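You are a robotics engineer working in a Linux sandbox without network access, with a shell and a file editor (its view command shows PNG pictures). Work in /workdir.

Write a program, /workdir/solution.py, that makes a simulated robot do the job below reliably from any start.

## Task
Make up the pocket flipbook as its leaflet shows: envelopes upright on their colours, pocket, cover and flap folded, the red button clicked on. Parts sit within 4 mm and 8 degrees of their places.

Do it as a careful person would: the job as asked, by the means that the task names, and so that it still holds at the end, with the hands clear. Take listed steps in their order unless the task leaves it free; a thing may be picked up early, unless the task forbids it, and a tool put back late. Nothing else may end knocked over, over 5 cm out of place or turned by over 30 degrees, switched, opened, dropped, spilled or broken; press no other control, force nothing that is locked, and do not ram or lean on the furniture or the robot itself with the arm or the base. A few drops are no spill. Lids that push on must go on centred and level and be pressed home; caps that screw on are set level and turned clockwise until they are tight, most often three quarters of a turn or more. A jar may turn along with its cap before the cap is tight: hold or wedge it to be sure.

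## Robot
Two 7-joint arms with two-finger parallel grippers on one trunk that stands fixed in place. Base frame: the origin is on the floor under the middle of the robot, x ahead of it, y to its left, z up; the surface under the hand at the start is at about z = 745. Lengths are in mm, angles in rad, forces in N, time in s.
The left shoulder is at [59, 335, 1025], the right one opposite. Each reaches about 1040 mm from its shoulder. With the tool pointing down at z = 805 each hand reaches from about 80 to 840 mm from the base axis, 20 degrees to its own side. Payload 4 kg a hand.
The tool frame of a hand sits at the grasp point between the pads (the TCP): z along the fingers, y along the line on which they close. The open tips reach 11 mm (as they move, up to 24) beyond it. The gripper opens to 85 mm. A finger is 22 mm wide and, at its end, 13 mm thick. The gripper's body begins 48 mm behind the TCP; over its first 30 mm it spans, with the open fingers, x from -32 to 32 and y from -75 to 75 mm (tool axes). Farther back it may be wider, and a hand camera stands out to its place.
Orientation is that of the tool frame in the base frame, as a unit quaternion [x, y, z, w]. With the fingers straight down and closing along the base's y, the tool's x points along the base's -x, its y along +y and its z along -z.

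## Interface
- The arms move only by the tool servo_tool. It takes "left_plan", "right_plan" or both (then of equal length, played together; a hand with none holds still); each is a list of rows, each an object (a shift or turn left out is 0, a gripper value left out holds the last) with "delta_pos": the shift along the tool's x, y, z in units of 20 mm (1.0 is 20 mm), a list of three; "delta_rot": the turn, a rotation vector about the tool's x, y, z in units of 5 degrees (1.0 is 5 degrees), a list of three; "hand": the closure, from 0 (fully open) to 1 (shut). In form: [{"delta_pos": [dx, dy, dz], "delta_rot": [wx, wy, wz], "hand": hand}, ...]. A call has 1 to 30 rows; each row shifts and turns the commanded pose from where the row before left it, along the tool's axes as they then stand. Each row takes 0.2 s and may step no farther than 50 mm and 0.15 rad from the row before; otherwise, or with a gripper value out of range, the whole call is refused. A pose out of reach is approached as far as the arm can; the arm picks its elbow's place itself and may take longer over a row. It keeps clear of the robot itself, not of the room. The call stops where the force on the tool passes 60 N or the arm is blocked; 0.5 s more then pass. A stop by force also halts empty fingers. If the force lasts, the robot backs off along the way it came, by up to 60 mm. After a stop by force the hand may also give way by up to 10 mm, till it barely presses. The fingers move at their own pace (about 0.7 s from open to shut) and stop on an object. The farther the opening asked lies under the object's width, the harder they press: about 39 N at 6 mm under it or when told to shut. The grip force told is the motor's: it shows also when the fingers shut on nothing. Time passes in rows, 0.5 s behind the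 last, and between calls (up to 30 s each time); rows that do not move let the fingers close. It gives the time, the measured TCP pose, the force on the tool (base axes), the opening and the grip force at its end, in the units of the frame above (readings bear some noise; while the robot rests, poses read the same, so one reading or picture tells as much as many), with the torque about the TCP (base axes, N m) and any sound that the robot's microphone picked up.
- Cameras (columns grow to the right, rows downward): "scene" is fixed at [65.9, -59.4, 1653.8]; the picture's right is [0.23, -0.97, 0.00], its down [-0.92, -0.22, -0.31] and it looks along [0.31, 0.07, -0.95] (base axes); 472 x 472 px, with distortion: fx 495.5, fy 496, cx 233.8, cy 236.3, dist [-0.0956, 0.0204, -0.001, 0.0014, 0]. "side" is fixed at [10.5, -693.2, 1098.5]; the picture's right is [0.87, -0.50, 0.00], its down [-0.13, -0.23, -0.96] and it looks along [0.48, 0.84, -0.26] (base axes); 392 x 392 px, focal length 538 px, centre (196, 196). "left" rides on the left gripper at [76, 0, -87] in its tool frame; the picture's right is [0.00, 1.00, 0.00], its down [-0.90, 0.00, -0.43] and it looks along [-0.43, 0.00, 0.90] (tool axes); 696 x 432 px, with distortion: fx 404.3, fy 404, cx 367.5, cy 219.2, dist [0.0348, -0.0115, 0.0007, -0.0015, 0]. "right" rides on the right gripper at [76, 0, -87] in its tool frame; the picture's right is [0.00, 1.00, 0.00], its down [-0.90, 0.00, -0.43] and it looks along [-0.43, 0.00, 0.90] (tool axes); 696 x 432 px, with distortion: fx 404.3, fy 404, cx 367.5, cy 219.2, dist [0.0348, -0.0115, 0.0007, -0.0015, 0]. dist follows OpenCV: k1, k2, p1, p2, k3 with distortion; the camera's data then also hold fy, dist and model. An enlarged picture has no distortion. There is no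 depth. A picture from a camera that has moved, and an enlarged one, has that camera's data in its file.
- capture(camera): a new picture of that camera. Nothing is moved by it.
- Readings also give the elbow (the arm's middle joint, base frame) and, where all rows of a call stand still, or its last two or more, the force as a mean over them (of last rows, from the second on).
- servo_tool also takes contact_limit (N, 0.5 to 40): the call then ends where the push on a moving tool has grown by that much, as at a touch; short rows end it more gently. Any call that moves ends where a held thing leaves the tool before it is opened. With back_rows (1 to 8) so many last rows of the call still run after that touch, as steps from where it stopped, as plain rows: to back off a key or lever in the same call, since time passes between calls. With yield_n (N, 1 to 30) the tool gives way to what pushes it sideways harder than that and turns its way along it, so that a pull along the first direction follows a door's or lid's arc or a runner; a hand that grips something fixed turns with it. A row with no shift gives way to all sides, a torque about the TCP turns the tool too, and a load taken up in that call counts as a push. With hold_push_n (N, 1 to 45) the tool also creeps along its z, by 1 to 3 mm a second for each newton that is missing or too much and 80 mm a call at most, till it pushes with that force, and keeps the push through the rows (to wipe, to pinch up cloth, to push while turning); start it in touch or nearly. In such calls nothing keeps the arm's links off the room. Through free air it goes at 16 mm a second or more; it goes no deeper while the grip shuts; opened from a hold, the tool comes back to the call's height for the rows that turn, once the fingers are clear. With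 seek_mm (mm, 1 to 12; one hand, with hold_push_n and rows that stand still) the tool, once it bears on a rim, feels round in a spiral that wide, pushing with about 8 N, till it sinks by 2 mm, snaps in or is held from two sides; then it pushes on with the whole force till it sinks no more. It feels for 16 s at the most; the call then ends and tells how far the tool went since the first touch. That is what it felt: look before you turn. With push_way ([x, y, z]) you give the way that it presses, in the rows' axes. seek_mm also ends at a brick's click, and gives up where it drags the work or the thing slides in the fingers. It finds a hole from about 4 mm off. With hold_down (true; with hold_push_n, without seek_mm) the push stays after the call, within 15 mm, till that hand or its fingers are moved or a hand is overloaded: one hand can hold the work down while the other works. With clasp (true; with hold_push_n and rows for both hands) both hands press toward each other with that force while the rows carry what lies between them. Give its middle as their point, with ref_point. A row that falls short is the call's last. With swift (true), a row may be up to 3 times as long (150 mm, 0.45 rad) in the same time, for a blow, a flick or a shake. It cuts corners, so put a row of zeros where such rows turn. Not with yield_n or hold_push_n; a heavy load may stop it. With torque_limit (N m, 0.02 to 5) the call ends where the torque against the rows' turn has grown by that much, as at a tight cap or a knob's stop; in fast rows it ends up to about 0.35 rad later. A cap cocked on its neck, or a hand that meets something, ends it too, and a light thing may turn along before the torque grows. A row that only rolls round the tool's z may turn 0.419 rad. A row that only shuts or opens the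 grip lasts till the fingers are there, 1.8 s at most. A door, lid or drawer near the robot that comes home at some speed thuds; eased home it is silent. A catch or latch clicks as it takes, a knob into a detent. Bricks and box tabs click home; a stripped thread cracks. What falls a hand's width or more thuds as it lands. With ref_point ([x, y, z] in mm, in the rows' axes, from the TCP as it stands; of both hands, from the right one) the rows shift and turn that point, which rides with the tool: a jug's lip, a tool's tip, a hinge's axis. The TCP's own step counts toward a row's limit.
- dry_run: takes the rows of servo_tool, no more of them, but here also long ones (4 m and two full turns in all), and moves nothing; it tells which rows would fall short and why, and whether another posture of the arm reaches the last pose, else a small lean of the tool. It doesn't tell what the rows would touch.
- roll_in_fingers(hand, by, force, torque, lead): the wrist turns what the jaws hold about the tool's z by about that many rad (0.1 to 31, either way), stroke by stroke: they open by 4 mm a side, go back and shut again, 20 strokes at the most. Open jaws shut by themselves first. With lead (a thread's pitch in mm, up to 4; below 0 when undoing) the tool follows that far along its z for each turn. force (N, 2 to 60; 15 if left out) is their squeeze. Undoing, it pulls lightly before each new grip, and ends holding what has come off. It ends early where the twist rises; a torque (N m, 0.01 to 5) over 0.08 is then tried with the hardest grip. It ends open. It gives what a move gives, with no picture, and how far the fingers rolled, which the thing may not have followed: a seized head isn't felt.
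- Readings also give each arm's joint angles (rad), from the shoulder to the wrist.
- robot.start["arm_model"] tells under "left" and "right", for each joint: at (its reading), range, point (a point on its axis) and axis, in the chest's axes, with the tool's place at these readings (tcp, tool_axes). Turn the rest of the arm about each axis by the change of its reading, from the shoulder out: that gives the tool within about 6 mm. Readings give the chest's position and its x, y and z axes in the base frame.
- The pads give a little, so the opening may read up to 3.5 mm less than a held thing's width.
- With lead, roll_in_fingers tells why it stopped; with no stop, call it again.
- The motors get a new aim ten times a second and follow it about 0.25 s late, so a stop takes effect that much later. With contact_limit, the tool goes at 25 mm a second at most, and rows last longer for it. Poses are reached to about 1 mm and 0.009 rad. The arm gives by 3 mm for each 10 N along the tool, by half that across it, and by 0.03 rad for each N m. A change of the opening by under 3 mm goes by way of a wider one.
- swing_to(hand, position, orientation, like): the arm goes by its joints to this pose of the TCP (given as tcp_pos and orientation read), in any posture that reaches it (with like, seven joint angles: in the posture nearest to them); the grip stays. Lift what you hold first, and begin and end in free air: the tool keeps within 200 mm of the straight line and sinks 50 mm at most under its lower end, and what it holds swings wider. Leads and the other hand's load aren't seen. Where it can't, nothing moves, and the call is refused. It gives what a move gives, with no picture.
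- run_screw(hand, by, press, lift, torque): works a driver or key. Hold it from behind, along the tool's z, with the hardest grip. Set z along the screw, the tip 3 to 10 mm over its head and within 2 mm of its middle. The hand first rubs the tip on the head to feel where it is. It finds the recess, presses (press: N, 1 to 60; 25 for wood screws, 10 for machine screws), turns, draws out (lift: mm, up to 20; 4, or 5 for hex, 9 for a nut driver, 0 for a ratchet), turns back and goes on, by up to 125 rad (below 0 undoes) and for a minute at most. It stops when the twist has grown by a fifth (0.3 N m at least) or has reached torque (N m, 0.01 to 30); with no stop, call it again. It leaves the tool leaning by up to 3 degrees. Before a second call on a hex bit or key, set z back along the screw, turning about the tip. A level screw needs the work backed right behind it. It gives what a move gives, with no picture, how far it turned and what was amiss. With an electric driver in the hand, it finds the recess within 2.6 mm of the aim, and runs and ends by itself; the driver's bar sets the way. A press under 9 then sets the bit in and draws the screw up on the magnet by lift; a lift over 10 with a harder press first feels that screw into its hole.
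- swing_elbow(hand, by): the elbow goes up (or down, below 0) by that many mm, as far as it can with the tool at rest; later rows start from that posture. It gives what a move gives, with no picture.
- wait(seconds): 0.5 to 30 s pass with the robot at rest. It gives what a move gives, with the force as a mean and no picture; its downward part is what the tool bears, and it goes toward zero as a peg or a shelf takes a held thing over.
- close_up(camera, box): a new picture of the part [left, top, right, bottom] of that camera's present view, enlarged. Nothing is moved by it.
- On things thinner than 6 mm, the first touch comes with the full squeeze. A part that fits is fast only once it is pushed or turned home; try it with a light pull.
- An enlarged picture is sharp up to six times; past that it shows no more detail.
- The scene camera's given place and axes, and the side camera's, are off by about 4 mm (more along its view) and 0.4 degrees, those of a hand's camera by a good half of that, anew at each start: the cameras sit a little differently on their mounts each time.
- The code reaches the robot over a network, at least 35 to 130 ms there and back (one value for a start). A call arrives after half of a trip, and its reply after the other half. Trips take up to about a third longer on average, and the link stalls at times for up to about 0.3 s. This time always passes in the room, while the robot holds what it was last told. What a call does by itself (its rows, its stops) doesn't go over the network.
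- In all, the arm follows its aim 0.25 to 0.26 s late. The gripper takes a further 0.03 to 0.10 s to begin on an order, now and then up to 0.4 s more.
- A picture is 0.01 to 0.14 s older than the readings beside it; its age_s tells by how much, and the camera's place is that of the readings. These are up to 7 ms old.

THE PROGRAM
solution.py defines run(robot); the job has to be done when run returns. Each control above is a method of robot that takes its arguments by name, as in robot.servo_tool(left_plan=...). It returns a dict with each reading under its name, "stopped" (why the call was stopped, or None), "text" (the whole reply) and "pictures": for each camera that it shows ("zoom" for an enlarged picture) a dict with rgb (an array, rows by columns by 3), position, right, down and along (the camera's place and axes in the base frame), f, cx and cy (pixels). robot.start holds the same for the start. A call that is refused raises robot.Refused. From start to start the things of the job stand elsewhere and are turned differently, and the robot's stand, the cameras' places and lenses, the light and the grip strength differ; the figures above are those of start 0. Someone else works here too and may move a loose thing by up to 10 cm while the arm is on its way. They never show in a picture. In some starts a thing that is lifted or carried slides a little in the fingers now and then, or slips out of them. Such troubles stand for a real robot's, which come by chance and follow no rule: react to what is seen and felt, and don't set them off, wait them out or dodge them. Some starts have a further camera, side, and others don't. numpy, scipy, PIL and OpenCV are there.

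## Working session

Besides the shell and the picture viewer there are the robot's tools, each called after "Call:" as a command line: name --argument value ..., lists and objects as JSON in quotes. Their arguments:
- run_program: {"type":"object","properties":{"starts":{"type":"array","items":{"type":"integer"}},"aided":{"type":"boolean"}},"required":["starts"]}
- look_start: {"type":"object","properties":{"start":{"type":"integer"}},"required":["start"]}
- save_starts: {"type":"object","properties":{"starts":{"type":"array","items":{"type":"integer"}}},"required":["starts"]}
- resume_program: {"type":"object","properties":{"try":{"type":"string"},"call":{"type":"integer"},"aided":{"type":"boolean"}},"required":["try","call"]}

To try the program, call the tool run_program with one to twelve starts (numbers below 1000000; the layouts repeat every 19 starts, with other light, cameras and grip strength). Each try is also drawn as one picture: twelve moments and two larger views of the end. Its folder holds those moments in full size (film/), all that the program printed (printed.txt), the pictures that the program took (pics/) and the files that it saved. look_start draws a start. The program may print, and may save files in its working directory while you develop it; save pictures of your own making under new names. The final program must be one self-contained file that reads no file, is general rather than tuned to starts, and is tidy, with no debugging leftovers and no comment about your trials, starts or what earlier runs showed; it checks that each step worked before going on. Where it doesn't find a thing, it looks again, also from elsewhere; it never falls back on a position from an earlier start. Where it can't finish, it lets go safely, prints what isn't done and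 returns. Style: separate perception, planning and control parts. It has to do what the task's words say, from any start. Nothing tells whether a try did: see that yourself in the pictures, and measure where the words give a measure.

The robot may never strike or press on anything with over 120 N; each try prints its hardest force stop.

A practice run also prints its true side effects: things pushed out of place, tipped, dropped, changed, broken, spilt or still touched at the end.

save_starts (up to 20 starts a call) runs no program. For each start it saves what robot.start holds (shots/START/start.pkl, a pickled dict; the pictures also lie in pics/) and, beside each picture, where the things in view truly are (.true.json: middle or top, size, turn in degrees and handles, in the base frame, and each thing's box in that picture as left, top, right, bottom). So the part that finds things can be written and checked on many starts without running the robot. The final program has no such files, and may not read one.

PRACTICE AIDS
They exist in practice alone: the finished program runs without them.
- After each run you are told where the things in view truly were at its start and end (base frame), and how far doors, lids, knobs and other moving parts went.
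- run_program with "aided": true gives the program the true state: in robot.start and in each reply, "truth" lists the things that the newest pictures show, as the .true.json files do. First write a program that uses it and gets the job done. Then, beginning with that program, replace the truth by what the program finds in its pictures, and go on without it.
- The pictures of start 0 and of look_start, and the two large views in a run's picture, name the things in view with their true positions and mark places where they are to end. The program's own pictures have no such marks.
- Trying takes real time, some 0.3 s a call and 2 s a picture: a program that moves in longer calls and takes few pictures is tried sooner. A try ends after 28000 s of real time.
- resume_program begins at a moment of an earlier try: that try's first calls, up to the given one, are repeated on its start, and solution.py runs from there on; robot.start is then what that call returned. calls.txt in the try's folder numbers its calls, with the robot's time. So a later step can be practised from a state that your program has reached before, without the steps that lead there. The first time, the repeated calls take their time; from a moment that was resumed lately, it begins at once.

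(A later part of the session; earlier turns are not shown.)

```bash
cd /workdir; cat src/a_geom.py src/b_view.py
```

```text
"""Makes up the pocket flipbook: envelopes, pocket, cover, flap and button.

The parts of this file: geometry and dimensions, perception, planning, control, and the job's steps.
Lengths are in mm, angles in degrees (joints in rad), forces in N.
"""
from contextlib import suppress
from functools import lru_cache, partial
from itertools import product

import cv2
import numpy as np
from scipy.optimize import least_squares
from scipy.spatial import ConvexHull, cKDTree
from scipy.spatial.transform import Rotation

# ======================================================================== geometry and dimensions

U, V, UP = np.eye(3)
TABLE = 745.0

FULL_OPEN = 85.5
PAD = 6.35

ENVELOPE = (62.0, 44.0)
ENVELOPE_THICK = 3.0
SNOWFLAKE = np.array([0.0, 9.0, ENVELOPE_THICK])
REST_TOP = 13.0
CARD_TOP = 1.2
PIN = np.array([19.0, 0.0, 18.7])
PIN_BALL = 0.8
BUTTON_RADIUS, BUTTON_HEIGHT, BUTTON_SEAT = 8.6, 12.0, 12.6
BUTTON_PROFILE = [(0, 0), (0, 9.3), (0.8, 10.6), (2.5, 11.5), (5, 12)]
LEAFLET_WIDTH, LEAFLET_HEIGHT, LEAFLET_LEAN, LEAFLET_DOUBT = 420.0, 265.0, 32.0, 3.0


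class Failed(Exception):
    """A step could not be done."""


def turn(axis, degrees):
    axis = np.asarray(axis, float)
    return Rotation.from_rotvec(axis / np.linalg.norm(axis) * np.radians(degrees)).as_matrix()


def angle_between(axes, other):
    return Rotation.from_matrix(axes.T @ other).magnitude()


def heading(degrees):
    a = np.radians(degrees)
    return np.array([np.cos(a), np.sin(a), 0.0])


def wrap(degrees):
    return (degrees + 180.0) % 360.0 - 180.0


def unit(vectors):
    return vectors / np.linalg.norm(vectors, axis=-1, keepdims=True)


class Frame:
    """A level frame on the table: u to the thing's right, v toward its top, z up."""

    def __init__(self, x, y, yaw, height=0.0):
        self.origin = np.array([x, y, TABLE + height], float)
        self.yaw, self.height = float(wrap(yaw)), height
        self.u, self.v = heading(yaw), heading(yaw + 90)
        self.rot = np.column_stack([self.u, self.v, UP])

    def at(self, points):
        return self.origin + np.asarray(points, float) @ self.rot.T

    def local(self, points):
        return (np.asarray(points, float) - self.origin) @ self.rot

    def pose(self, pose):
        """A tool pose (position, axes) given in this frame, in the base frame."""
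        return self.at(pose[0]), self.rot @ pose[1]

    def moved(self, u, v, yaw=0.0, height=None):
        return Frame(*self.at([u, v, 0])[:2], self.yaw + yaw, self.height if height is None else height)

    def offset(self, other):
        """How far another frame lies from this one, and by how much it is turned."""
        return np.linalg.norm((other.origin - self.origin)[:2]), abs(wrap(other.yaw - self.yaw))


class Fold:
    """A panel that hangs on the book's back by a narrow strip, with a score on either side of the strip."""

    def __init__(self, azimuth, hinge, strip, length):
        self.azimuth, self.hinge, self.strip, self.length = azimuth, hinge, strip, length
        self.out = heading(azimuth)

    def along(self, angle):
        """The direction from the hinge to the edge of a panel that is lifted by this angle."""
        return self.out * np.cos(np.radians(angle)) + UP * np.sin(np.radians(angle))

    def point(self, strip_angle, angle, reach, side, face=-0.5):
        """A point `reach` up the panel, `side` along its hinge and `face` off its middle toward the inside."""
        root = self.out * self.hinge + self.strip * self.along(strip_angle) + 0.5 * UP
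        return root + reach * self.along(angle) + face * self.along(angle + 90) + side * np.abs(np.cross(UP, self.out))

    def arc(self, start, end, count):
        """The shifts of the panel's edge as it is lifted, in so many steps, from one angle to another."""
        points = self.length * np.array([self.along(angle) for angle in np.linspace(start, end, count + 1)])
        return points[1:] - points[0]


CIRCLE = np.array([heading(angle) for angle in range(0, 360, 8)])
POCKET = Fold(-90, 60.0, 4.7, 36.0)
COVER = Fold(180, 43.0, 8.7, 83.0)
FLAP = Fold(0, 43.0, 10.8, 36.0)
COLOURS = ("red", "cream", "blue", "green")
LABELS = {**{colour: colour + " envelope" for colour in COLOURS}, "button": "button"}
GRIPPED = {**dict.fromkeys(COLOURS, ENVELOPE[0]), "button": 2 * BUTTON_RADIUS}
HANDS = ("left", "right")


def slot(colour, cover_angle):
    """The middle of a colour's frame in the open book."""
    side = 31.0 if colour in ("red", "blue") else -31.0
    if colour in ("blue", "cream"):
        return np.array([0.0, side, CARD_TOP])
    return COVER.point(0, cover_angle, 41.5, side, CARD_TOP - 0.5)


# ======================================================================== perception

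class View:
    """A picture with its camera's place and lens; `correction` shifts and tilts it, in the axes of its `mount`."""

    def __init__(self, picture, mount, correction):
        self.rgb = np.asarray(picture["rgb"], np.float32)
        self.mount = mount
        shift, spin = self.corrected(correction)
        self.position = np.array(picture["position"], float) + shift
        self.axes = spin @ np.column_stack([picture["right"], picture["down"], picture["along"]])
        self.focal = np.array([picture["f"], picture.get("fy", picture["f"])])
        self.centre = np.array([picture["cx"], picture["cy"]])
        self.dist = picture.get("dist", (0, 0, 0, 0, 0))
        self.size = np.array(self.rgb.shape[1::-1])
        self.free = np.ones(self.rgb.shape[:2], np.float32)

    def corrected(self, correction):
        """A correction as a shift and a turn in the base frame."""
        tilt = self.mount[:, :2] @ np.radians(correction[3:])
        return self.mount @ correction[:3], Rotation.from_rotvec(tilt).as_matrix()

    def project(self, points):
        """Pixels (counted from the picture's corner) of points in the base frame."""
        seen = (points - self.position) @ self.axes
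        x, y = (np.clip(seen[..., k] / np.maximum(seen[..., 2], 1.0), -1.3, 1.3) for k in (0, 1))
        k1, k2, p1, p2, k3 = self.dist
        r2 = x * x + y * y
        gain = 1 + r2 * (k1 + r2 * (k2 + r2 * k3))
        return self.centre + self.focal * np.stack([x * gain + 2 * p1 * x * y + p2 * (r2 + 2 * x * x),
                                                    y * gain + p1 * (r2 + 2 * y * y) + 2 * p2 * x * y], -1)

    def scale(self, points):
        """Pixels per mm at these points."""
        return self.focal[0] / np.maximum((points - self.position) @ self.axes[:, 2], 1.0)

    def hide(self, points, radius):
        """Mark what lies behind small balls at these points as not seen."""
        points = points[(points - self.position) @ self.axes[:, 2] > 30]
        for pixel, scale in zip(self.project(points), self.scale(points)):
            cv2.circle(self.free, (int(pixel[0]), int(pixel[1])), int(radius * scale) + 1, 0, -1)

    def sample(self, points, spacing=0.0):
        """The tones (see `tones`) at a grid of points that far apart, and where they can be seen."""
        grid = (self.project(points) - 0.5).astype(np.float32)
        blur = 0.4 * spacing * self.scale(points.mean((0, 1)))
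        image = cv2.GaussianBlur(self.rgb, (0, 0), blur) if blur > 0.5 else self.rgb
        colours, free = (cv2.remap(i, grid, None, cv2.INTER_LINEAR) for i in (image, self.free))
        return tones(colours), free > 0.99


def tones(rgb):
    """Red against green, blue against green, and brightness, all on log scales: shade changes only the last."""
    red, green, blue = np.moveaxis(np.log(rgb + 10), -1, 0)
    return red - green, blue - green, green


def ramp(value, low, high):
    return np.clip((value - low) / (high - low), 0, 1)


def box(u, v, width, depth):
    return lambda x, y: (np.abs(x - u) <= width / 2) & (np.abs(y - v) <= depth / 2)


def rim(u, v, width, depth, broad):
    """A band of this breadth round a box."""
    inner, outer = box(u, v, width, depth), box(u, v, width + 2 * broad, depth + 2 * broad)
    return lambda x, y: outer(x, y) & ~inner(x, y)


def ring(inner, outer):
    return lambda x, y: (np.hypot(x, y) >= inner) & (np.hypot(x, y) <= outer)


class Overhead:
    """A square of a level plane, redrawn from a view as seen from straight above."""

    def __init__(self, view, middle, height, span, cell):
        self.view, self.height, self.cell = view, height, cell
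        ticks = np.arange(-span, span + cell / 2, cell)
        x, y = np.meshgrid(middle[0] + ticks, middle[1] + ticks, indexing="ij")
        self.points = np.stack([x, y, np.full_like(x, TABLE + height)], -1)
        (self.red, self.blue, self.light), self.seen = view.sample(self.points, cell)

    def tint(self, name):
        """How surely each cell shows this colour, from 0 to 1."""
        red, blue = self.red, self.blue
        if name == "red":
            share = cv2.morphologyEx(ramp(red, 0.45, 0.7), cv2.MORPH_CLOSE, np.ones((int(8 / self.cell) | 1,) * 2))
        elif name == "blue":
            share = ramp(-red, 0.05, 0.2) * ramp(blue, -0.1, 0.0)
        elif name == "green":
            share = ramp(-red, 0.12, 0.3) * ramp(-blue, 0.02, 0.1)
        elif name == "dark":
            share = ramp(-self.light, -4.3, -3.9) * ramp(blue - red, -0.3, -0.15)
        else:
            wood = self.seen & (np.abs(red - 0.19) < 0.1) & (np.abs(blue + 0.36) < 0.12)
            level = np.median((blue - red)[wood]) if wood.any() else -0.52
            share = ramp(blue - red - level, 0.1, 0.22) * ramp(red, -0.2, -0.1) * ramp(self.light, 4.2, 4.6)
        return (share * self.seen).astype(np.float32)

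    def within(self, frame, shape):
        """The cells of a shape in a frame that are seen."""
        return shape(*np.moveaxis(frame.local(self.points), -1, 0)[:2]) & self.seen

    def distance(self, point):
        return np.linalg.norm((self.points - point)[..., :2], axis=-1)

    def match(self, pattern, size, yaws, handicap=0.0):
        """The frame in which a pattern of (colour, weight, shape) fits best, and its score: 1 for a perfect fit."""
        ticks = np.arange(-np.ceil(size / self.cell), np.ceil(size / self.cell) + 1) * self.cell
        x, y = np.meshgrid(ticks, ticks, indexing="ij")
        tints = {name: self.tint(name) for name, _, _ in pattern}
        best, best_score = None, -np.inf
        for yaw in yaws:
            cos, sin, _ = heading(yaw)
            kernels = {name: np.zeros_like(x, np.float32) for name in tints}
            for name, weight, shape in pattern:
                inside = shape(x * cos + y * sin, y * cos - x * sin)
                kernels[name] += weight * inside / inside.sum()
            scores = sum(cv2.filter2D(tints[name], -1, kernels[name], borderType=cv2.BORDER_CONSTANT)
                         for name in tints)
            scores = cv2.GaussianBlur(scores, (0, 0), 0.7) - handicap
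            peak = np.unravel_index(scores.argmax(), scores.shape)
            if scores[peak] > best_score:
                best, best_score = Frame(*self.points[peak][:2], yaw), scores[peak]
        return best, float(best_score)

    def behind(self, leaflet):
        """The cells that are hidden by the leaflet, whose pictures look like the things."""
        if leaflet is None:
            return False
        eye, cells = leaflet.local(self.view.position), leaflet.local(self.points)
        face = heading(LEAFLET_LEAN) @ [V, -UP, U]
        share = (-eye @ face) / np.maximum((cells - eye) @ face, 1e-6)
        hit = eye + share[..., None] * (cells - eye)
        return (share < 1) & (np.abs(hit[..., 0]) < LEAFLET_WIDTH / 2 + 10) & (hit[..., 2] < LEAFLET_HEIGHT + 20)


def book_pattern(bare):
    pattern = []
    for colour in ("red", "blue", "green"):
        u, v, _ = slot(colour, 5)
        pattern += [(colour, 1 / 3, rim(u, v, 51, 34, 6)), (colour, -1 / 3, rim(u, v, 71, 53, 6))]
        if bare:
            pattern.append((colour, -1 / 3, box(u, v, 40, 24)))
    return pattern


def envelope_pattern(colour):
    return [(colour, 1, box(0, 0, 59, 41)), (colour, -1, rim(0, 0, 66, 48, 7))]


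BUTTON_PATTERN = [("red", 1, ring(0, 7.5)), ("red", -2, ring(15, 22))]
LEAFLET_PATTERN = [("pale", 1, box(0, 8, 410, 12)), ("pale", -1, box(0, -6, 410, 8)),
                   ("pale", -0.15, box(-230, 5, 20, 10)), ("pale", -0.15, box(230, 5, 20, 10))]
```

```bash
cd /workdir; cat src/b_w_fit.py
```

```text
def paleness(red, blue, light):
    return blue - np.abs(red) + 0.2 * light


EDGE_TONES = {"red": lambda red, blue, light: red, "blue": lambda red, blue, light: blue - red,
              "green": lambda red, blue, light: -red, "cream": paleness}


def edges(corners):
    """Points along the sides of a polygon that runs anticlockwise, and the level directions out of it."""
    points, outward = [], []
    for start, end in zip(corners, np.roll(corners, -1, 0)):
        share = np.linspace(0.08, 0.92, int(np.linalg.norm(end - start) / 3))[:, None]
        points.append(start + share * (end - start))
        outward.append(np.tile(unit(np.cross(end - start, UP)), (len(share), 1)))
    return np.vstack(points), np.vstack(outward)


def corners(width, depth):
    return np.array([[-1, -1, 0], [1, -1, 0], [1, 1, 0], [-1, 1, 0]]) * [width / 2, depth / 2, 0]


def silhouette(frame, outline, profile, eye):
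    """The outline of a low solid as an eye sees it. Its profile lists (inset, height) from the foot up."""
    points, outward = frame.at(outline[0]), outline[1] @ frame.rot.T
    slant = np.sum((points - eye) * outward, 1) / (eye[2] - frame.origin[2])
    inset, height = np.array(profile, float).T
    edge = (slant[:, None] * height - inset).argmax(1)
    return points - inset[edge, None] * outward + height[edge, None] * UP, outward


def trace(view, points, outward, tone, reach):
    """Where, within `reach` of each point, the tone falls most steeply going outward; and if that is to be trusted."""
    steps = np.arange(-reach - 1, reach + 1.01, 0.2)
    along = np.cross(UP, outward)
    lines = points[:, None] + steps[:, None] * outward[:, None]
    samples = [view.sample(lines + shift * along[:, None]) for shift in (-1, 0, 1)]
    level = np.mean([tone(*values) for values, _ in samples], 0).astype(np.float32)
    fall = -np.gradient(cv2.GaussianBlur(level, (9, 1), 1.6), 0.2, axis=1)
    peak = 5 + fall[:, 5:-5].argmax(1)
    before, top, after = (fall[np.arange(len(peak)), peak + k] for k in (-1, 0, 1))
    found = steps[peak] + 0.1 * np.clip((after - before) / np.maximum(2 * top - before - after, 1e-6), -1, 1)
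    seen = np.all([free for _, free in samples], (0, 2))
    return points + found[:, None] * outward, seen, seen & (top > 0.03)


def fit_outline(views, shape, tone, guess, spread):
    """Fit shape(values, view) -> (points, outward) to the edges in the views.

    `spread` tells how far each value may lie from its guess. Gives the values and the share of the outline that fits.
    """
    guess = values = np.array(guess, float)
    for reach in (5.0, 2.5, 1.2):
        targets, normals, seen = [], [], 0
        for view in views:
            points, outward = shape(values, view)
            found, visible, good = trace(view, points, outward, tone, reach)
            along = np.cross(UP, outward[good])
            pixels = view.project(found[good])
            across = unit(view.project(found[good] + along) - pixels)[:, ::-1] * [1, -1]
            targets.append((view, good, pixels, across / view.scale(found[good])[:, None]))
            normals.append(outward[good, :2])
            seen += max(visible.sum(), 0.4 * len(points))

        def misfit(trial):
            return np.concatenate([np.sum((view.project(shape(trial, view)[0][good]) - pixels) * across, 1)
                                   for view, good, pixels, across in targets])

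        values = least_squares(lambda trial: np.r_[misfit(trial), 0.3 * (trial - guess) / spread], values,
                               loss="soft_l1" if reach > 4 else "cauchy", f_scale=0.3, max_nfev=25).x
    fitting = np.vstack(normals)[np.abs(misfit(values)) < 0.6]
    pinned = np.linalg.eigvalsh(fitting.T @ fitting)[0] > 5
    return values, pinned * len(fitting) / seen


BACK_OUTLINE = edges(corners(2 * COVER.hinge, 2 * POCKET.hinge))
COVER_OUTLINE = edges(corners(COVER.length, 2 * POCKET.hinge))
ENVELOPE_OUTLINE = edges(corners(*ENVELOPE))


def open_book_shape(values, view):
    """The white back and cover of the open book at (x, y, yaw, cover's angle) and, if given, a camera's error."""
    book, angle = Frame(*values[:3]), values[3]
    reach, side, _ = ([COVER.length / 2, 0, 0] + COVER_OUTLINE[0] * [-1, 1, 1]).T
    cover = COVER.point(0, angle, reach[:, None], side[:, None], 0.5)
    points = book.at(np.vstack([BACK_OUTLINE[0] + UP, cover]))
    if len(values) > 4:
        shift, spin = view.corrected(values[4:])
        points = view.position + (points - view.position - shift) @ spin
    return points, np.vstack([BACK_OUTLINE[1], COVER_OUTLINE[1]]) @ book.rot.T


def envelope_shape(values, view):
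    return silhouette(Frame(*values), ENVELOPE_OUTLINE, [(0, 0), (0, ENVELOPE_THICK)], view.position)


def button_shape(values, view):
    frame = Frame(values[0], values[1], 0, values[2])
    return silhouette(frame, (BUTTON_RADIUS * CIRCLE, CIRCLE), BUTTON_PROFILE, view.position)


def find_snowflake(view, colour, middle, reach):
    """The middle of the snowflake on an envelope's top near a point, or None."""
    over = Overhead(view, middle, middle[2] - TABLE, reach + 16, 0.4)
    level = (over.red if colour in ("blue", "green") else -over.red).astype(np.float32)
    level = cv2.GaussianBlur(level, (0, 0), 0.8)
    strokes = cv2.morphologyEx(level, cv2.MORPH_TOPHAT, cv2.getStructuringElement(cv2.MORPH_ELLIPSE, (13, 13)))
    strokes = ramp(strokes, 0.02, 0.07 if colour == "cream" else 0.14) * over.seen
    x, y = np.meshgrid(*[np.arange(-32, 33) * over.cell] * 2)
    flake, around = ring(3, 8.3)(x, y), ring(9.3, 12)(x, y)
    scores = cv2.filter2D(strokes.astype(np.float32), -1, flake / flake.sum() - around / around.sum())
    scores[over.distance(middle) > reach] = -1
    peak = np.unravel_index(scores.argmax(), scores.shape)
    return over.points[peak] if scores[peak] > 0.1 else None


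def find_pin(view, near, reach):
    """The tip of the brass pin near a point, or None. The view has to slant, so that the tip stands out."""
    over = Overhead(view, near, PIN[2] - PIN_BALL, reach + 18, 0.15)
    brass = (cv2.GaussianBlur(over.blue, (0, 0), 1.0) < -0.58) & (over.red < 0.7) & over.seen
    brass = cv2.morphologyEx(brass.astype(np.uint8), cv2.MORPH_CLOSE, np.ones((7, 7)))
    count, labels, stats, _ = cv2.connectedComponentsWithStats(cv2.morphologyEx(brass, cv2.MORPH_OPEN, np.ones((3, 3))))
    sight = unit(near - view.position)
    away = unit(sight * [1, 1, 0])
    tips = []
    for label in range(1, count):
        if 25 < stats[label, cv2.CC_STAT_AREA] * over.cell ** 2 < 300:
            points = over.points[labels == label]
            ahead = points @ away
            tip = points[ahead > ahead.max() - 1.2].mean(0)
            tips.append(tip + away * (ahead.max() - tip @ away + PIN_BALL / sight[2]))
    tips = [tip for tip in tips if np.linalg.norm((tip - near)[:2]) < reach]
    return min(tips, key=lambda tip: np.linalg.norm(tip - near), default=None)


def spot_book(view, near, span, bare=False):
    """The open book, roughly, by its coloured frames; or None."""
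    yaws = range(-165, -14, 5)
    book, score = Overhead(view, near, 4, span, 3).match(book_pattern(bare), 150, yaws)
    return book if score > 0.3 else None


def spot_leaflet(view, book):
    """The middle of the leaflet's foot behind the book, or None."""
    over = Overhead(view, book.at([0, 170, 0]), 0, 420, 3)
    u, v, _ = np.moveaxis(book.local(over.points), -1, 0)
    leaflet, score = over.match(LEAFLET_PATTERN, 245, book.yaw + np.arange(-46, 47, 2),
                                (np.abs(u) > 260) | (v < 55) | (v > 320))
    return leaflet if score > 0.4 else None


def spot(name, view, near, span, leaflet, not_at=()):
    """An envelope or the button, roughly, and rather near a point than far from it; or None."""
    button = name == "button"
    over = Overhead(view, near, BUTTON_HEIGHT / 2 if button else REST_TOP, span, 2 if button else 2.5)
    handicap = over.behind(leaflet) + 0.0008 * np.maximum(over.distance(near) - 200, 0)
    handicap += sum(over.distance(frame.origin) < 40 for frame in not_at)
    frame, score = (over.match(BUTTON_PATTERN, 22, [0], handicap) if button else
                    over.match(envelope_pattern(name), 55, range(-180, 0, 6), handicap))
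    return frame if score > (0.45 if button else 0.55) else None


def measure_book(view, guess, cover_angle):
    """The open book and its cover's angle from its white outline, or None."""
    starts = [(guess, cover_angle)]
    if rough := spot_book(view, guess.origin, 250):
        starts += [(rough, angle) for angle in (4, 16, 30)]
    starts += [(guess.moved(0, v), cover_angle) for v in (-6, 6)]
    best, best_share = None, 0.6
    for book, angle in starts:
        values, share = fit_outline([view], open_book_shape, paleness, [*book.origin[:2], book.yaw, angle],
                                    [10, 10, 5, 4])
        if share > best_share + 0.01:
            best, best_share = (Frame(*values[:3]), values[3]), share
    return best


def shows_pocket_folded(view, book):
    """Whether the pocket's greenish outside lies over the cream envelope."""
    over = Overhead(view, book.origin, 6, 70, 1)
    pocket, paper = (over.red[over.within(book, box(u, v, 36, 8))] for u, v in ((0, -53), (-10, 0)))
    return min(len(pocket), len(paper)) > 30 and np.median(pocket) < np.median(paper) - 0.04


def shows_book_shut(view, book):
    """Whether the dark cover lies on the book, and the pale flap on the cover."""
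    over = Overhead(view, book.origin, 10, 80, 1)
    cover, flap = (over.tint("dark")[over.within(book, part)] for part in (box(-25, 0, 24, 100), box(30, 0, 18, 50)))
    return min(len(cover), len(flap)) > 30 and cover.mean() > 0.5 and flap.mean() < 0.3


def measure_camera(views, guess):
    """The book and a hand camera's correction, from views of the book with the hand turned differently; or None."""
    values, share = fit_outline(views, open_book_shape, paleness, [*guess.origin[:2], guess.yaw, 6] + [0] * 5,
                                [20, 20, 10, 3, 4, 4, 4, 0.3, 0.3])
    return (Frame(*values[:3]), values[4:]) if share > 0.8 and np.abs(values[4:]).max() < 10 else None


def along_sight(view, frame, height):
    """A frame moved along the line of sight to the height at which the thing is known to lie."""
    sight = frame.origin - view.position
    return Frame(*(frame.origin + sight * (height - frame.height) / sight[2])[:2], frame.yaw, height)


def measure_envelope(view, colour, guess, book):
    """An envelope's underside, with v toward its snowflake; or None."""
    values, share = fit_outline([view], envelope_shape, EDGE_TONES[colour],
                                [*guess.origin[:2], guess.yaw, REST_TOP - ENVELOPE_THICK], [20, 20, 10, 10])
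    if share < 0.55 or not -12 < values[3] < REST_TOP + 8:
        return None
    frame = Frame(*values)
    u, v, _ = book.local(frame.origin)
    on_book = -135 < u < 85 and abs(v) < 60
    frame = along_sight(view, frame, 3.0 if on_book else REST_TOP if frame.height > 5 else 0.0)
    for candidate in (frame, frame.moved(0, 0, 180)):
        if find_snowflake(view, colour, candidate.at(SNOWFLAKE), 3) is not None:
            return candidate
    return None


def measure_button(view, guess, held=False):
    """The middle of the button's foot, or None. A held button's height is taken as known."""
    values, share = fit_outline([view], button_shape, EDGE_TONES["red"], [*guess.origin[:2], guess.height],
                                [20, 20, 0.01 if held else 6])
    if share < (0.5 if held else 0.65) or abs(values[2] - guess.height) > 30:
        return None
    return along_sight(view, Frame(*values[:2], 0, values[2]), guess.height)


class Eyes:
    """Takes pictures, with the cameras' errors taken out and the hands masked."""

    def __init__(self, robot, arms):
        self.robot, self.arms = robot, arms
        self.corrections = {camera: np.zeros(5) for camera in (*arms, "scene")}

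    def view(self, camera, around=None, radius=30):
        """A new view; enlarged round a point, if one is given."""
        view = self.wrap(camera, self.robot.capture(camera=camera)["pictures"][camera])
        if around is not None:
            pixel, half = view.project(around), radius * view.scale(around) * np.array([1.4, 1])
            part = np.clip([pixel - half, pixel + half], 0, view.size).astype(int)
            if np.all(part[1] - part[0] > 20):
                view = self.wrap(camera, self.robot.close_up(camera=camera, box=part.ravel().tolist())["pictures"]["zoom"])
        return view

    def wrap(self, camera, picture):
        if camera not in self.arms:
            return View(picture, np.eye(3), self.corrections[camera])
        view = View(picture, self.arms[camera].rot, self.corrections[camera])
        for arm in self.arms.values():
            view.hide(skin((arm.pos, arm.rot), arm.width), 2.5)
        return view
```

```bash
cd /workdir; cat src/c_kin.py src/d_hand.py src/e_ctl.py
```

```text
# ======================================================================== planning

def tool(roll=0.0, lean=0.0, toward=0.0):
    """Tool axes. Roll 0 closes along u with the camera toward -v; the wrist leans toward an azimuth."""
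    return turn(heading(toward + 90), lean) @ turn(UP, 90 + roll) @ np.diag([-1.0, 1.0, -1.0])


def tip_reach(width):
    """How far the fingertips stand out beyond the TCP at this opening."""
    return float(np.interp(width, [0, 20, 43, 60, 73, 85], [24, 24, 22.1, 19, 15.3, 10.8]))


def tips_at(point, axes, width=0.0):
    """The pose that has the middle between the fingertips at a point."""
    return np.asarray(point, float) - axes[:, 2] * tip_reach(width), axes


def lowest_tip(axes):
    """From the TCP to the lowest spot of the shut fingertips."""
    corners = np.array([[x, y, tip_reach(0)] for x in (-8, 8) for y in (-PAD, PAD)]) @ axes.T
    return corners[corners[:, 2] < corners[:, 2].min() + 0.3].mean(0)


def pressing(point, axes):
    """The pose in which the shut fingers bear on a point from above."""
    return np.asarray(point, float) - lowest_tip(axes), axes


def raised(pose, by):
    return pose[0] + by * UP, pose[1]


def backed(pose, by):
    """A pose drawn back along the fingers."""
    return pose[0] - by * pose[1][:, 2], pose[1]




class Kinematics:
    """One arm's joints: exact forward model, and postures from its ideal shoulder-elbow-wrist form."""

    def __init__(self, model, chest):
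        self.at = np.array(model["at"])
        self.range = np.array(model["range"])
        self.points = np.array(model["point"]) + chest
        self.axes = np.array(model["axis"])
        self.axes /= np.linalg.norm(self.axes, axis=1)[:, None]
        self.tcp = np.array(model["tcp"]) + chest
        self.rot = Rotation.from_matrix(np.array(model["tool_axes"]).T).as_matrix()
        tcp, self.rot_zero, points, axes = self.forward(np.zeros(7))
        self.signs = np.sign([axes[i][1 if i % 2 else 2] for i in range(7)])
        self.shoulder = np.array([points[0][0], points[0][1], points[1][2]])
        self.upper, self.fore, self.hand = np.diff([points[1][2], points[3][2], points[5][2], tcp[2]])
        self.outward = np.sign(self.shoulder[1])

    def forward(self, joints):
        rot, shift, points, axes = np.eye(3), np.zeros(3), [], []
        turns = Rotation.from_rotvec(self.axes * (joints - self.at)[:, None]).as_matrix()
        for axis, point, step in zip(self.axes, self.points, turns):
            points.append(rot @ point + shift)
            axes.append(rot @ axis)
            shift = shift + rot @ (point - step @ point)
            rot = rot @ step
        return rot @ self.tcp + shift, rot @ self.rot, np.array(points), np.array(axes)

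    def posture(self, pos, rot, swivel):
        """Joint angles with the elbow swung outward from the top by `swivel` degrees, or None."""
        wrist = pos - self.hand * rot[:, 2]
        span = np.linalg.norm(wrist - self.shoulder)
        bend = (span ** 2 - self.upper ** 2 - self.fore ** 2) / (2 * self.upper * self.fore)
        if abs(bend) >= 1:
            return None
        line = (wrist - self.shoulder) / span
        top = UP - line * line[2]
        top /= np.linalg.norm(top)
        angle = np.radians(swivel)
        out = np.cos(angle) * top + np.sin(angle) * self.outward * cross(top, line)
        along = (span ** 2 + self.upper ** 2 - self.fore ** 2) / (2 * span)
        elbow = self.shoulder + along * line + np.sqrt(self.upper ** 2 - along ** 2) * out
        upper, fore = (elbow - self.shoulder) / self.upper, (wrist - elbow) / self.fore
        hinge = cross(upper, fore)
        hinge /= np.linalg.norm(hinge)
        first = zyz(np.column_stack([cross(hinge, upper), hinge, upper]))
        last = zyz(np.array([cross(hinge, fore), hinge, fore]) @ rot @ self.rot_zero.T)
        return np.array([*first, np.arccos(bend), *last]) * self.signs

    def refined(self, joints, pose):
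        """The posture near `joints` that reaches the pose with the exact model."""
        for _ in range(3):
            tcp, rot, points, axes = self.forward(joints)
            rates = np.vstack([np.cross(axes, tcp - points).T, self.hand * axes.T])
            error = np.r_[pose[0] - tcp, self.hand * Rotation.from_matrix(pose[1] @ rot.T).as_rotvec()]
            joints = joints + np.linalg.lstsq(rates, error, rcond=0.01)[0]
        return joints

    def reaching(self, pose, swivel):
        """The exact posture for a pose and a swivel, or None."""
        joints = self.posture(*pose, swivel)
        return None if joints is None else self.refined(joints, pose)

    def ease(self, joints):
        """The least distance (rad) of a posture from a joint's stop or from a singular joint."""
        if joints is None:
            return -1.0
        room = np.minimum(joints - self.range[:, 0], self.range[:, 1] - joints)
        room[3] = min(3 * (self.range[3, 1] - joints[3]), joints[3] - 0.2)
        return float(min(room.min(), abs(joints[1]) - 0.05, abs(joints[5]) - 0.1))

    def ease_along(self, poses, swivel):
        """The least ease of poses that follow each other, below 0 if a joint would have to pass its stop."""
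        postures = [self.posture(*pose, swivel) for pose in poses]
        ease = min(map(self.ease, postures))
        return -0.5 if ease > -0.5 and np.ptp(postures, axis=0).max() > np.pi else ease

    def best_swivel(self, poses, swivels=range(-20, 81, 10)):
        """The elbow's swivel that suits all these poses best, and their least ease with it."""
        eases = {swivel: self.ease_along(poses, swivel) for swivel in swivels}
        best = max(eases, key=lambda swivel: min(eases[swivel], 0.6) - 0.002 * abs(swivel - 30))
        return best, eases[best]

    def strain(self, poses):
        """A cost, in the units of mm of clearance, that grows as the poses come near the arm's limits."""
        return 100 * max(0.0, 0.3 - self.best_swivel(poses, (-20, 10, 40, 70))[1])

    def forearm(self, joints):
        """Points on the skin of the forearm."""
        _, _, points, axes = self.forward(joints)
        ring = 55 * CIRCLE[::4, :2] @ np.array([axes[3], cross(axes[3], axes[4])])
        return (np.linspace(points[3], points[5], 10)[:, None] + ring).reshape(-1, 3)

    def body(self, joints, width):
        return np.vstack([skin(self.forward(joints)[:2], width), self.forearm(joints)])


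def cross(a, b):
    """np.cross for two single vectors, and much quicker."""
    return np.array([a[1] * b[2] - a[2] * b[1], a[2] * b[0] - a[0] * b[2], a[0] * b[1] - a[1] * b[0]])


def zyz(m):
    return np.arctan2(m[1, 2], m[0, 2]), np.arccos(np.clip(m[2, 2], -1, 1)), np.arctan2(m[2, 1], -m[2, 0])


def box_points(x, y, z, gap):
    grids = [np.linspace(a, b, int(abs(b - a) / gap) + 2) for a, b in (x, y, z)]
    points = np.stack(np.meshgrid(*grids, indexing="ij"), -1)
    shell = np.ones(points.shape[:3], bool)
    shell[1:-1, 1:-1, 1:-1] = False
    return points[shell]


def tube_points(radius, z, gap):
    angles = np.linspace(0, 2 * np.pi, int(2 * np.pi * radius / gap))
    return np.array([[radius * np.cos(a), radius * np.sin(a), k]
                     for a in angles for k in np.linspace(*z, int(abs(z[1] - z[0]) / gap) + 2)])


@lru_cache(None)
def hand_points(width):
    """Points on the skin of the gripper, its camera and the wrist, in the tool's axes."""
    tip, half = tip_reach(width), width / 2
    finger = np.vstack([
        box_points((-11, 11), (half, half + PAD), (tip - 38, tip), 4),
        box_points((-11, 11), (half + PAD, half + 13), (tip - 38, tip - 6.5), 4),
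        box_points((-14.5, 14.5), (half, min(half + 33, 75)), (tip - 61, tip - 33), 7),
        box_points((-19, 19), (0, half / 2 + 17), (-70, tip - 58), 8),
        box_points((-14, 14), (58, 75), (-70, -33), 7),
        box_points((-14, 14), (40, 70), (-95, -70), 8)])
    return np.vstack([
        finger, finger * [1, -1, 1], box_points((-19, 19), (-42, 42), (-100, -50), 10),
        tube_points(38, (-165, -98), 12), tube_points(42, (-260, -165), 14), tube_points(50, (-360, -260), 16),
        box_points((-55, -30), (-18, 18), (-122, -80), 10), box_points((65, 100), (-16, 16), (-118, -82), 9),
        box_points((35, 70), (-6, 6), (-125, -103), 10), box_points((35, 80), (-50, 50), (-163, -135), 12)])


def skin(pose, width):
    return pose[0] + hand_points(round(width)) @ pose[1].T


# ======================================================================== control

def closure(width):
    return float(np.clip(1 - width / FULL_OPEN, 0, 1))


class Arm:
    """One arm: keeps the pose that was commanded and turns waypoints into rows."""

    def __init__(self, robot, name, readings):
        self.robot, self.name, self.readings = robot, name, readings
        self.model = Kinematics(robot.start["arm_model"][name], np.array(readings["chest position"]))
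        self.clicked = False
        self.sync()

    @property
    def pos(self):
        return np.array(self.readings[self.name + "_tcp_pos"], float)

    @property
    def rot(self):
        return Rotation.from_quat(self.readings[self.name + "_orientation"]).as_matrix()

    @property
    def force(self):
        return np.array(self.readings[self.name + "_ft_force"], float)

    @property
    def width(self):
        return float(self.readings[self.name + "_gripper_width"])

    @property
    def squeeze(self):
        return float(self.readings[self.name + "_finger_force"])

    @property
    def joints(self):
        return np.array(self.readings[self.name + "_joint angles"], float)

    @property
    def tip(self):
        """Where the shut fingers are lowest."""
        return self.pos + lowest_tip(self.aim_rot)

    def holds(self, width):
        return abs(self.width - width) < 3 and self.squeeze > 5

    def sync(self):
        self.aim, self.aim_rot = self.pos, self.rot

    def trim(self):
        """With the hand unloaded, take out part of the drift that pressing leaves between command and pose."""
        self.aim = (self.aim + self.pos) / 2

    def rows(self, way, step, turn_step):
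        pos, rot, rows = self.aim, self.aim_rot, []
        for goal, goal_rot in way:
            spin = Rotation.from_matrix(rot.T @ goal_rot).as_rotvec()
            count = max(1, int(np.ceil(max(np.linalg.norm(goal - pos) / step, np.linalg.norm(spin) / turn_step))))
            for _ in range(count):
                rows.append({"delta_pos": (rot.T @ (goal - pos) / count / 20).tolist(),
                             "delta_rot": (np.degrees(spin / count) / 5).tolist()})
                rot = rot @ Rotation.from_rotvec(spin / count).as_matrix()
            pos = goal
        return rows

    def play(self, rows, **limits):
        """Run rows; True if they were stopped before their end."""
        for first in range(0, len(rows), 30):
            reply = self.robot.servo_tool(**{self.name + "_plan": rows[first:first + 30]}, **limits)
            self.readings.update(reply)
            self.clicked |= any(sound in reply["text"].partition("heard:")[2] for sound in ("snap", "click"))
            if reply["stopped"] or self.name + " hand out of reach" in reply["text"]:
                self.sync()
                return True
        return False

    def follow(self, way, step=40.0, turn_step=0.12, width=None, rest=0, **limits):
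        rows = self.rows(way, step, turn_step) + [{} for _ in range(rest)]
        if width is not None:
            rows[0]["hand"] = closure(width)
        self.aim, self.aim_rot = way[-1]
        return self.play(rows, **limits)

    def go(self, pose, **options):
        return self.follow([pose], **options)

    def shift(self, by, **options):
        return self.go((self.aim + by, self.aim_rot), **options)

    def settle(self, pose, within=0.6, **options):
        """Go to a pose in free air, and take out the error with which it was reached."""
        self.go(pose, **options)
        for _ in range(3):
            error = pose[0] - self.pos
            if np.linalg.norm(error) < within:
                break
            self.shift(0.7 * error)

    def touch(self, by, limit, step=2.0):
        """Move in a line until something is felt; True if it was."""
        start, rot, line = self.aim, self.aim_rot, unit(by)
        felt = self.shift(by, step=step, contact_limit=limit)
        if felt:
            self.aim, self.aim_rot = start + line * ((self.pos - start) @ line), rot
        return felt

    def press(self, force, way=-UP, along=(), turned=0.0, step=3.0, lead=3, stay=False):
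        """Push with a force while moving through the shifts `along`; with `stay` the push lasts after the call."""
        start, rot = self.aim, self.aim_rot
        end, end_rot = start + (along[-1] if len(along) else 0), turn(UP, turned) @ rot
        rows = [{} for _ in range(lead)] + self.rows([(start + by, end_rot) for by in along], step, 0.035)
        self.play(rows, hold_push_n=force, push_way=(rot.T @ way).tolist(), **({"hold_down": True} if stay else {}))
        give = 0.15 + 0.15 * (rot[:, 2] @ way) ** 2
        self.aim, self.aim_rot = end + way * ((self.pos - end) @ way - give * (self.force @ way)), end_rot

    def hold(self, force, depth=16.0):
        """Feel for the work below, and keep bearing down on it."""
        self.touch(-depth * UP, 3)
        self.press(force, stay=True)

    def grip(self, width):
        self.play([{"hand": closure(width)}, {}])

    def swing(self, pose, joints):
        """Go to a pose by the joints; True if it was reached."""
        self.readings.update(self.robot.swing_to(
            hand=self.name, position=pose[0].tolist(), orientation=Rotation.from_matrix(pose[1]).as_quat().tolist(),
            like=joints.tolist()))
        reached = np.linalg.norm(self.pos - pose[0]) < 10
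        self.aim, self.aim_rot = pose if reached else (self.pos, self.rot)
        return reached


class Body:
    """Both arms, moved through the air clear of each other and of the room."""

    def __init__(self, robot, room):
        readings = dict(robot.start)
        self.robot = robot
        self.arms = {hand: Arm(robot, hand, readings) for hand in HANDS}
        self.planner = Planner({hand: arm.model for hand, arm in self.arms.items()}, room)

    def beside(self, arm):
        """The space that the other arm takes up."""
        other = self.arms["right" if arm.name == "left" else "left"]
        return cKDTree(other.model.body(other.joints, other.width))

    def rise(self, arm, height=50.0):
        """Draw the fingers back along their line till they are this high."""
        missing = TABLE + height - skin((arm.pos, arm.rot), arm.width)[:, 2].min()
        if missing > 3:
            arm.go(backed((arm.pos, arm.aim_rot), missing / max(0.5, -arm.aim_rot[2, 2])), step=15)

    def travel(self, arm, poses, width=None):
        """Go to the first of the poses, in a posture that suits them all."""
        self.rise(arm)
        if width is not None and abs(width - arm.width) > 1.5:
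            arm.grip(width)
        for _ in range(3):
            joints = arm.joints
            for way in self.planner.routes(arm.name, joints, arm.width, poses, self.beside(arm)):
                try:
                    if all(arm.swing(pose, posture) for pose, posture in way):
                        return
                except self.robot.Refused:
                    pass
                if np.abs(arm.joints - joints).max() > 0.02:
                    break
            else:
                break
        raise Failed(f"the {arm.name} arm found no free way")

    def approach(self, arm, pose, width, then=(), above=8.0):
        """Travel to a pose, and come down along the fingers to just above it."""
        self.travel(arm, [backed(raised(pose, above), 70), pose, *then], width)
        arm.go(raised(pose, above), step=20)

    def park(self, arm):
        pose = parked(arm.model)
        if np.linalg.norm(arm.pos - pose[0]) > 20:
            self.travel(arm, [pose])

    def make_way(self, hand, free=HANDS):
        """The arm of this hand, with the other one parked if it is free."""
        for other in set(free) - {hand}:
            self.park(self.arms[other])
        return self.arms[hand]
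```

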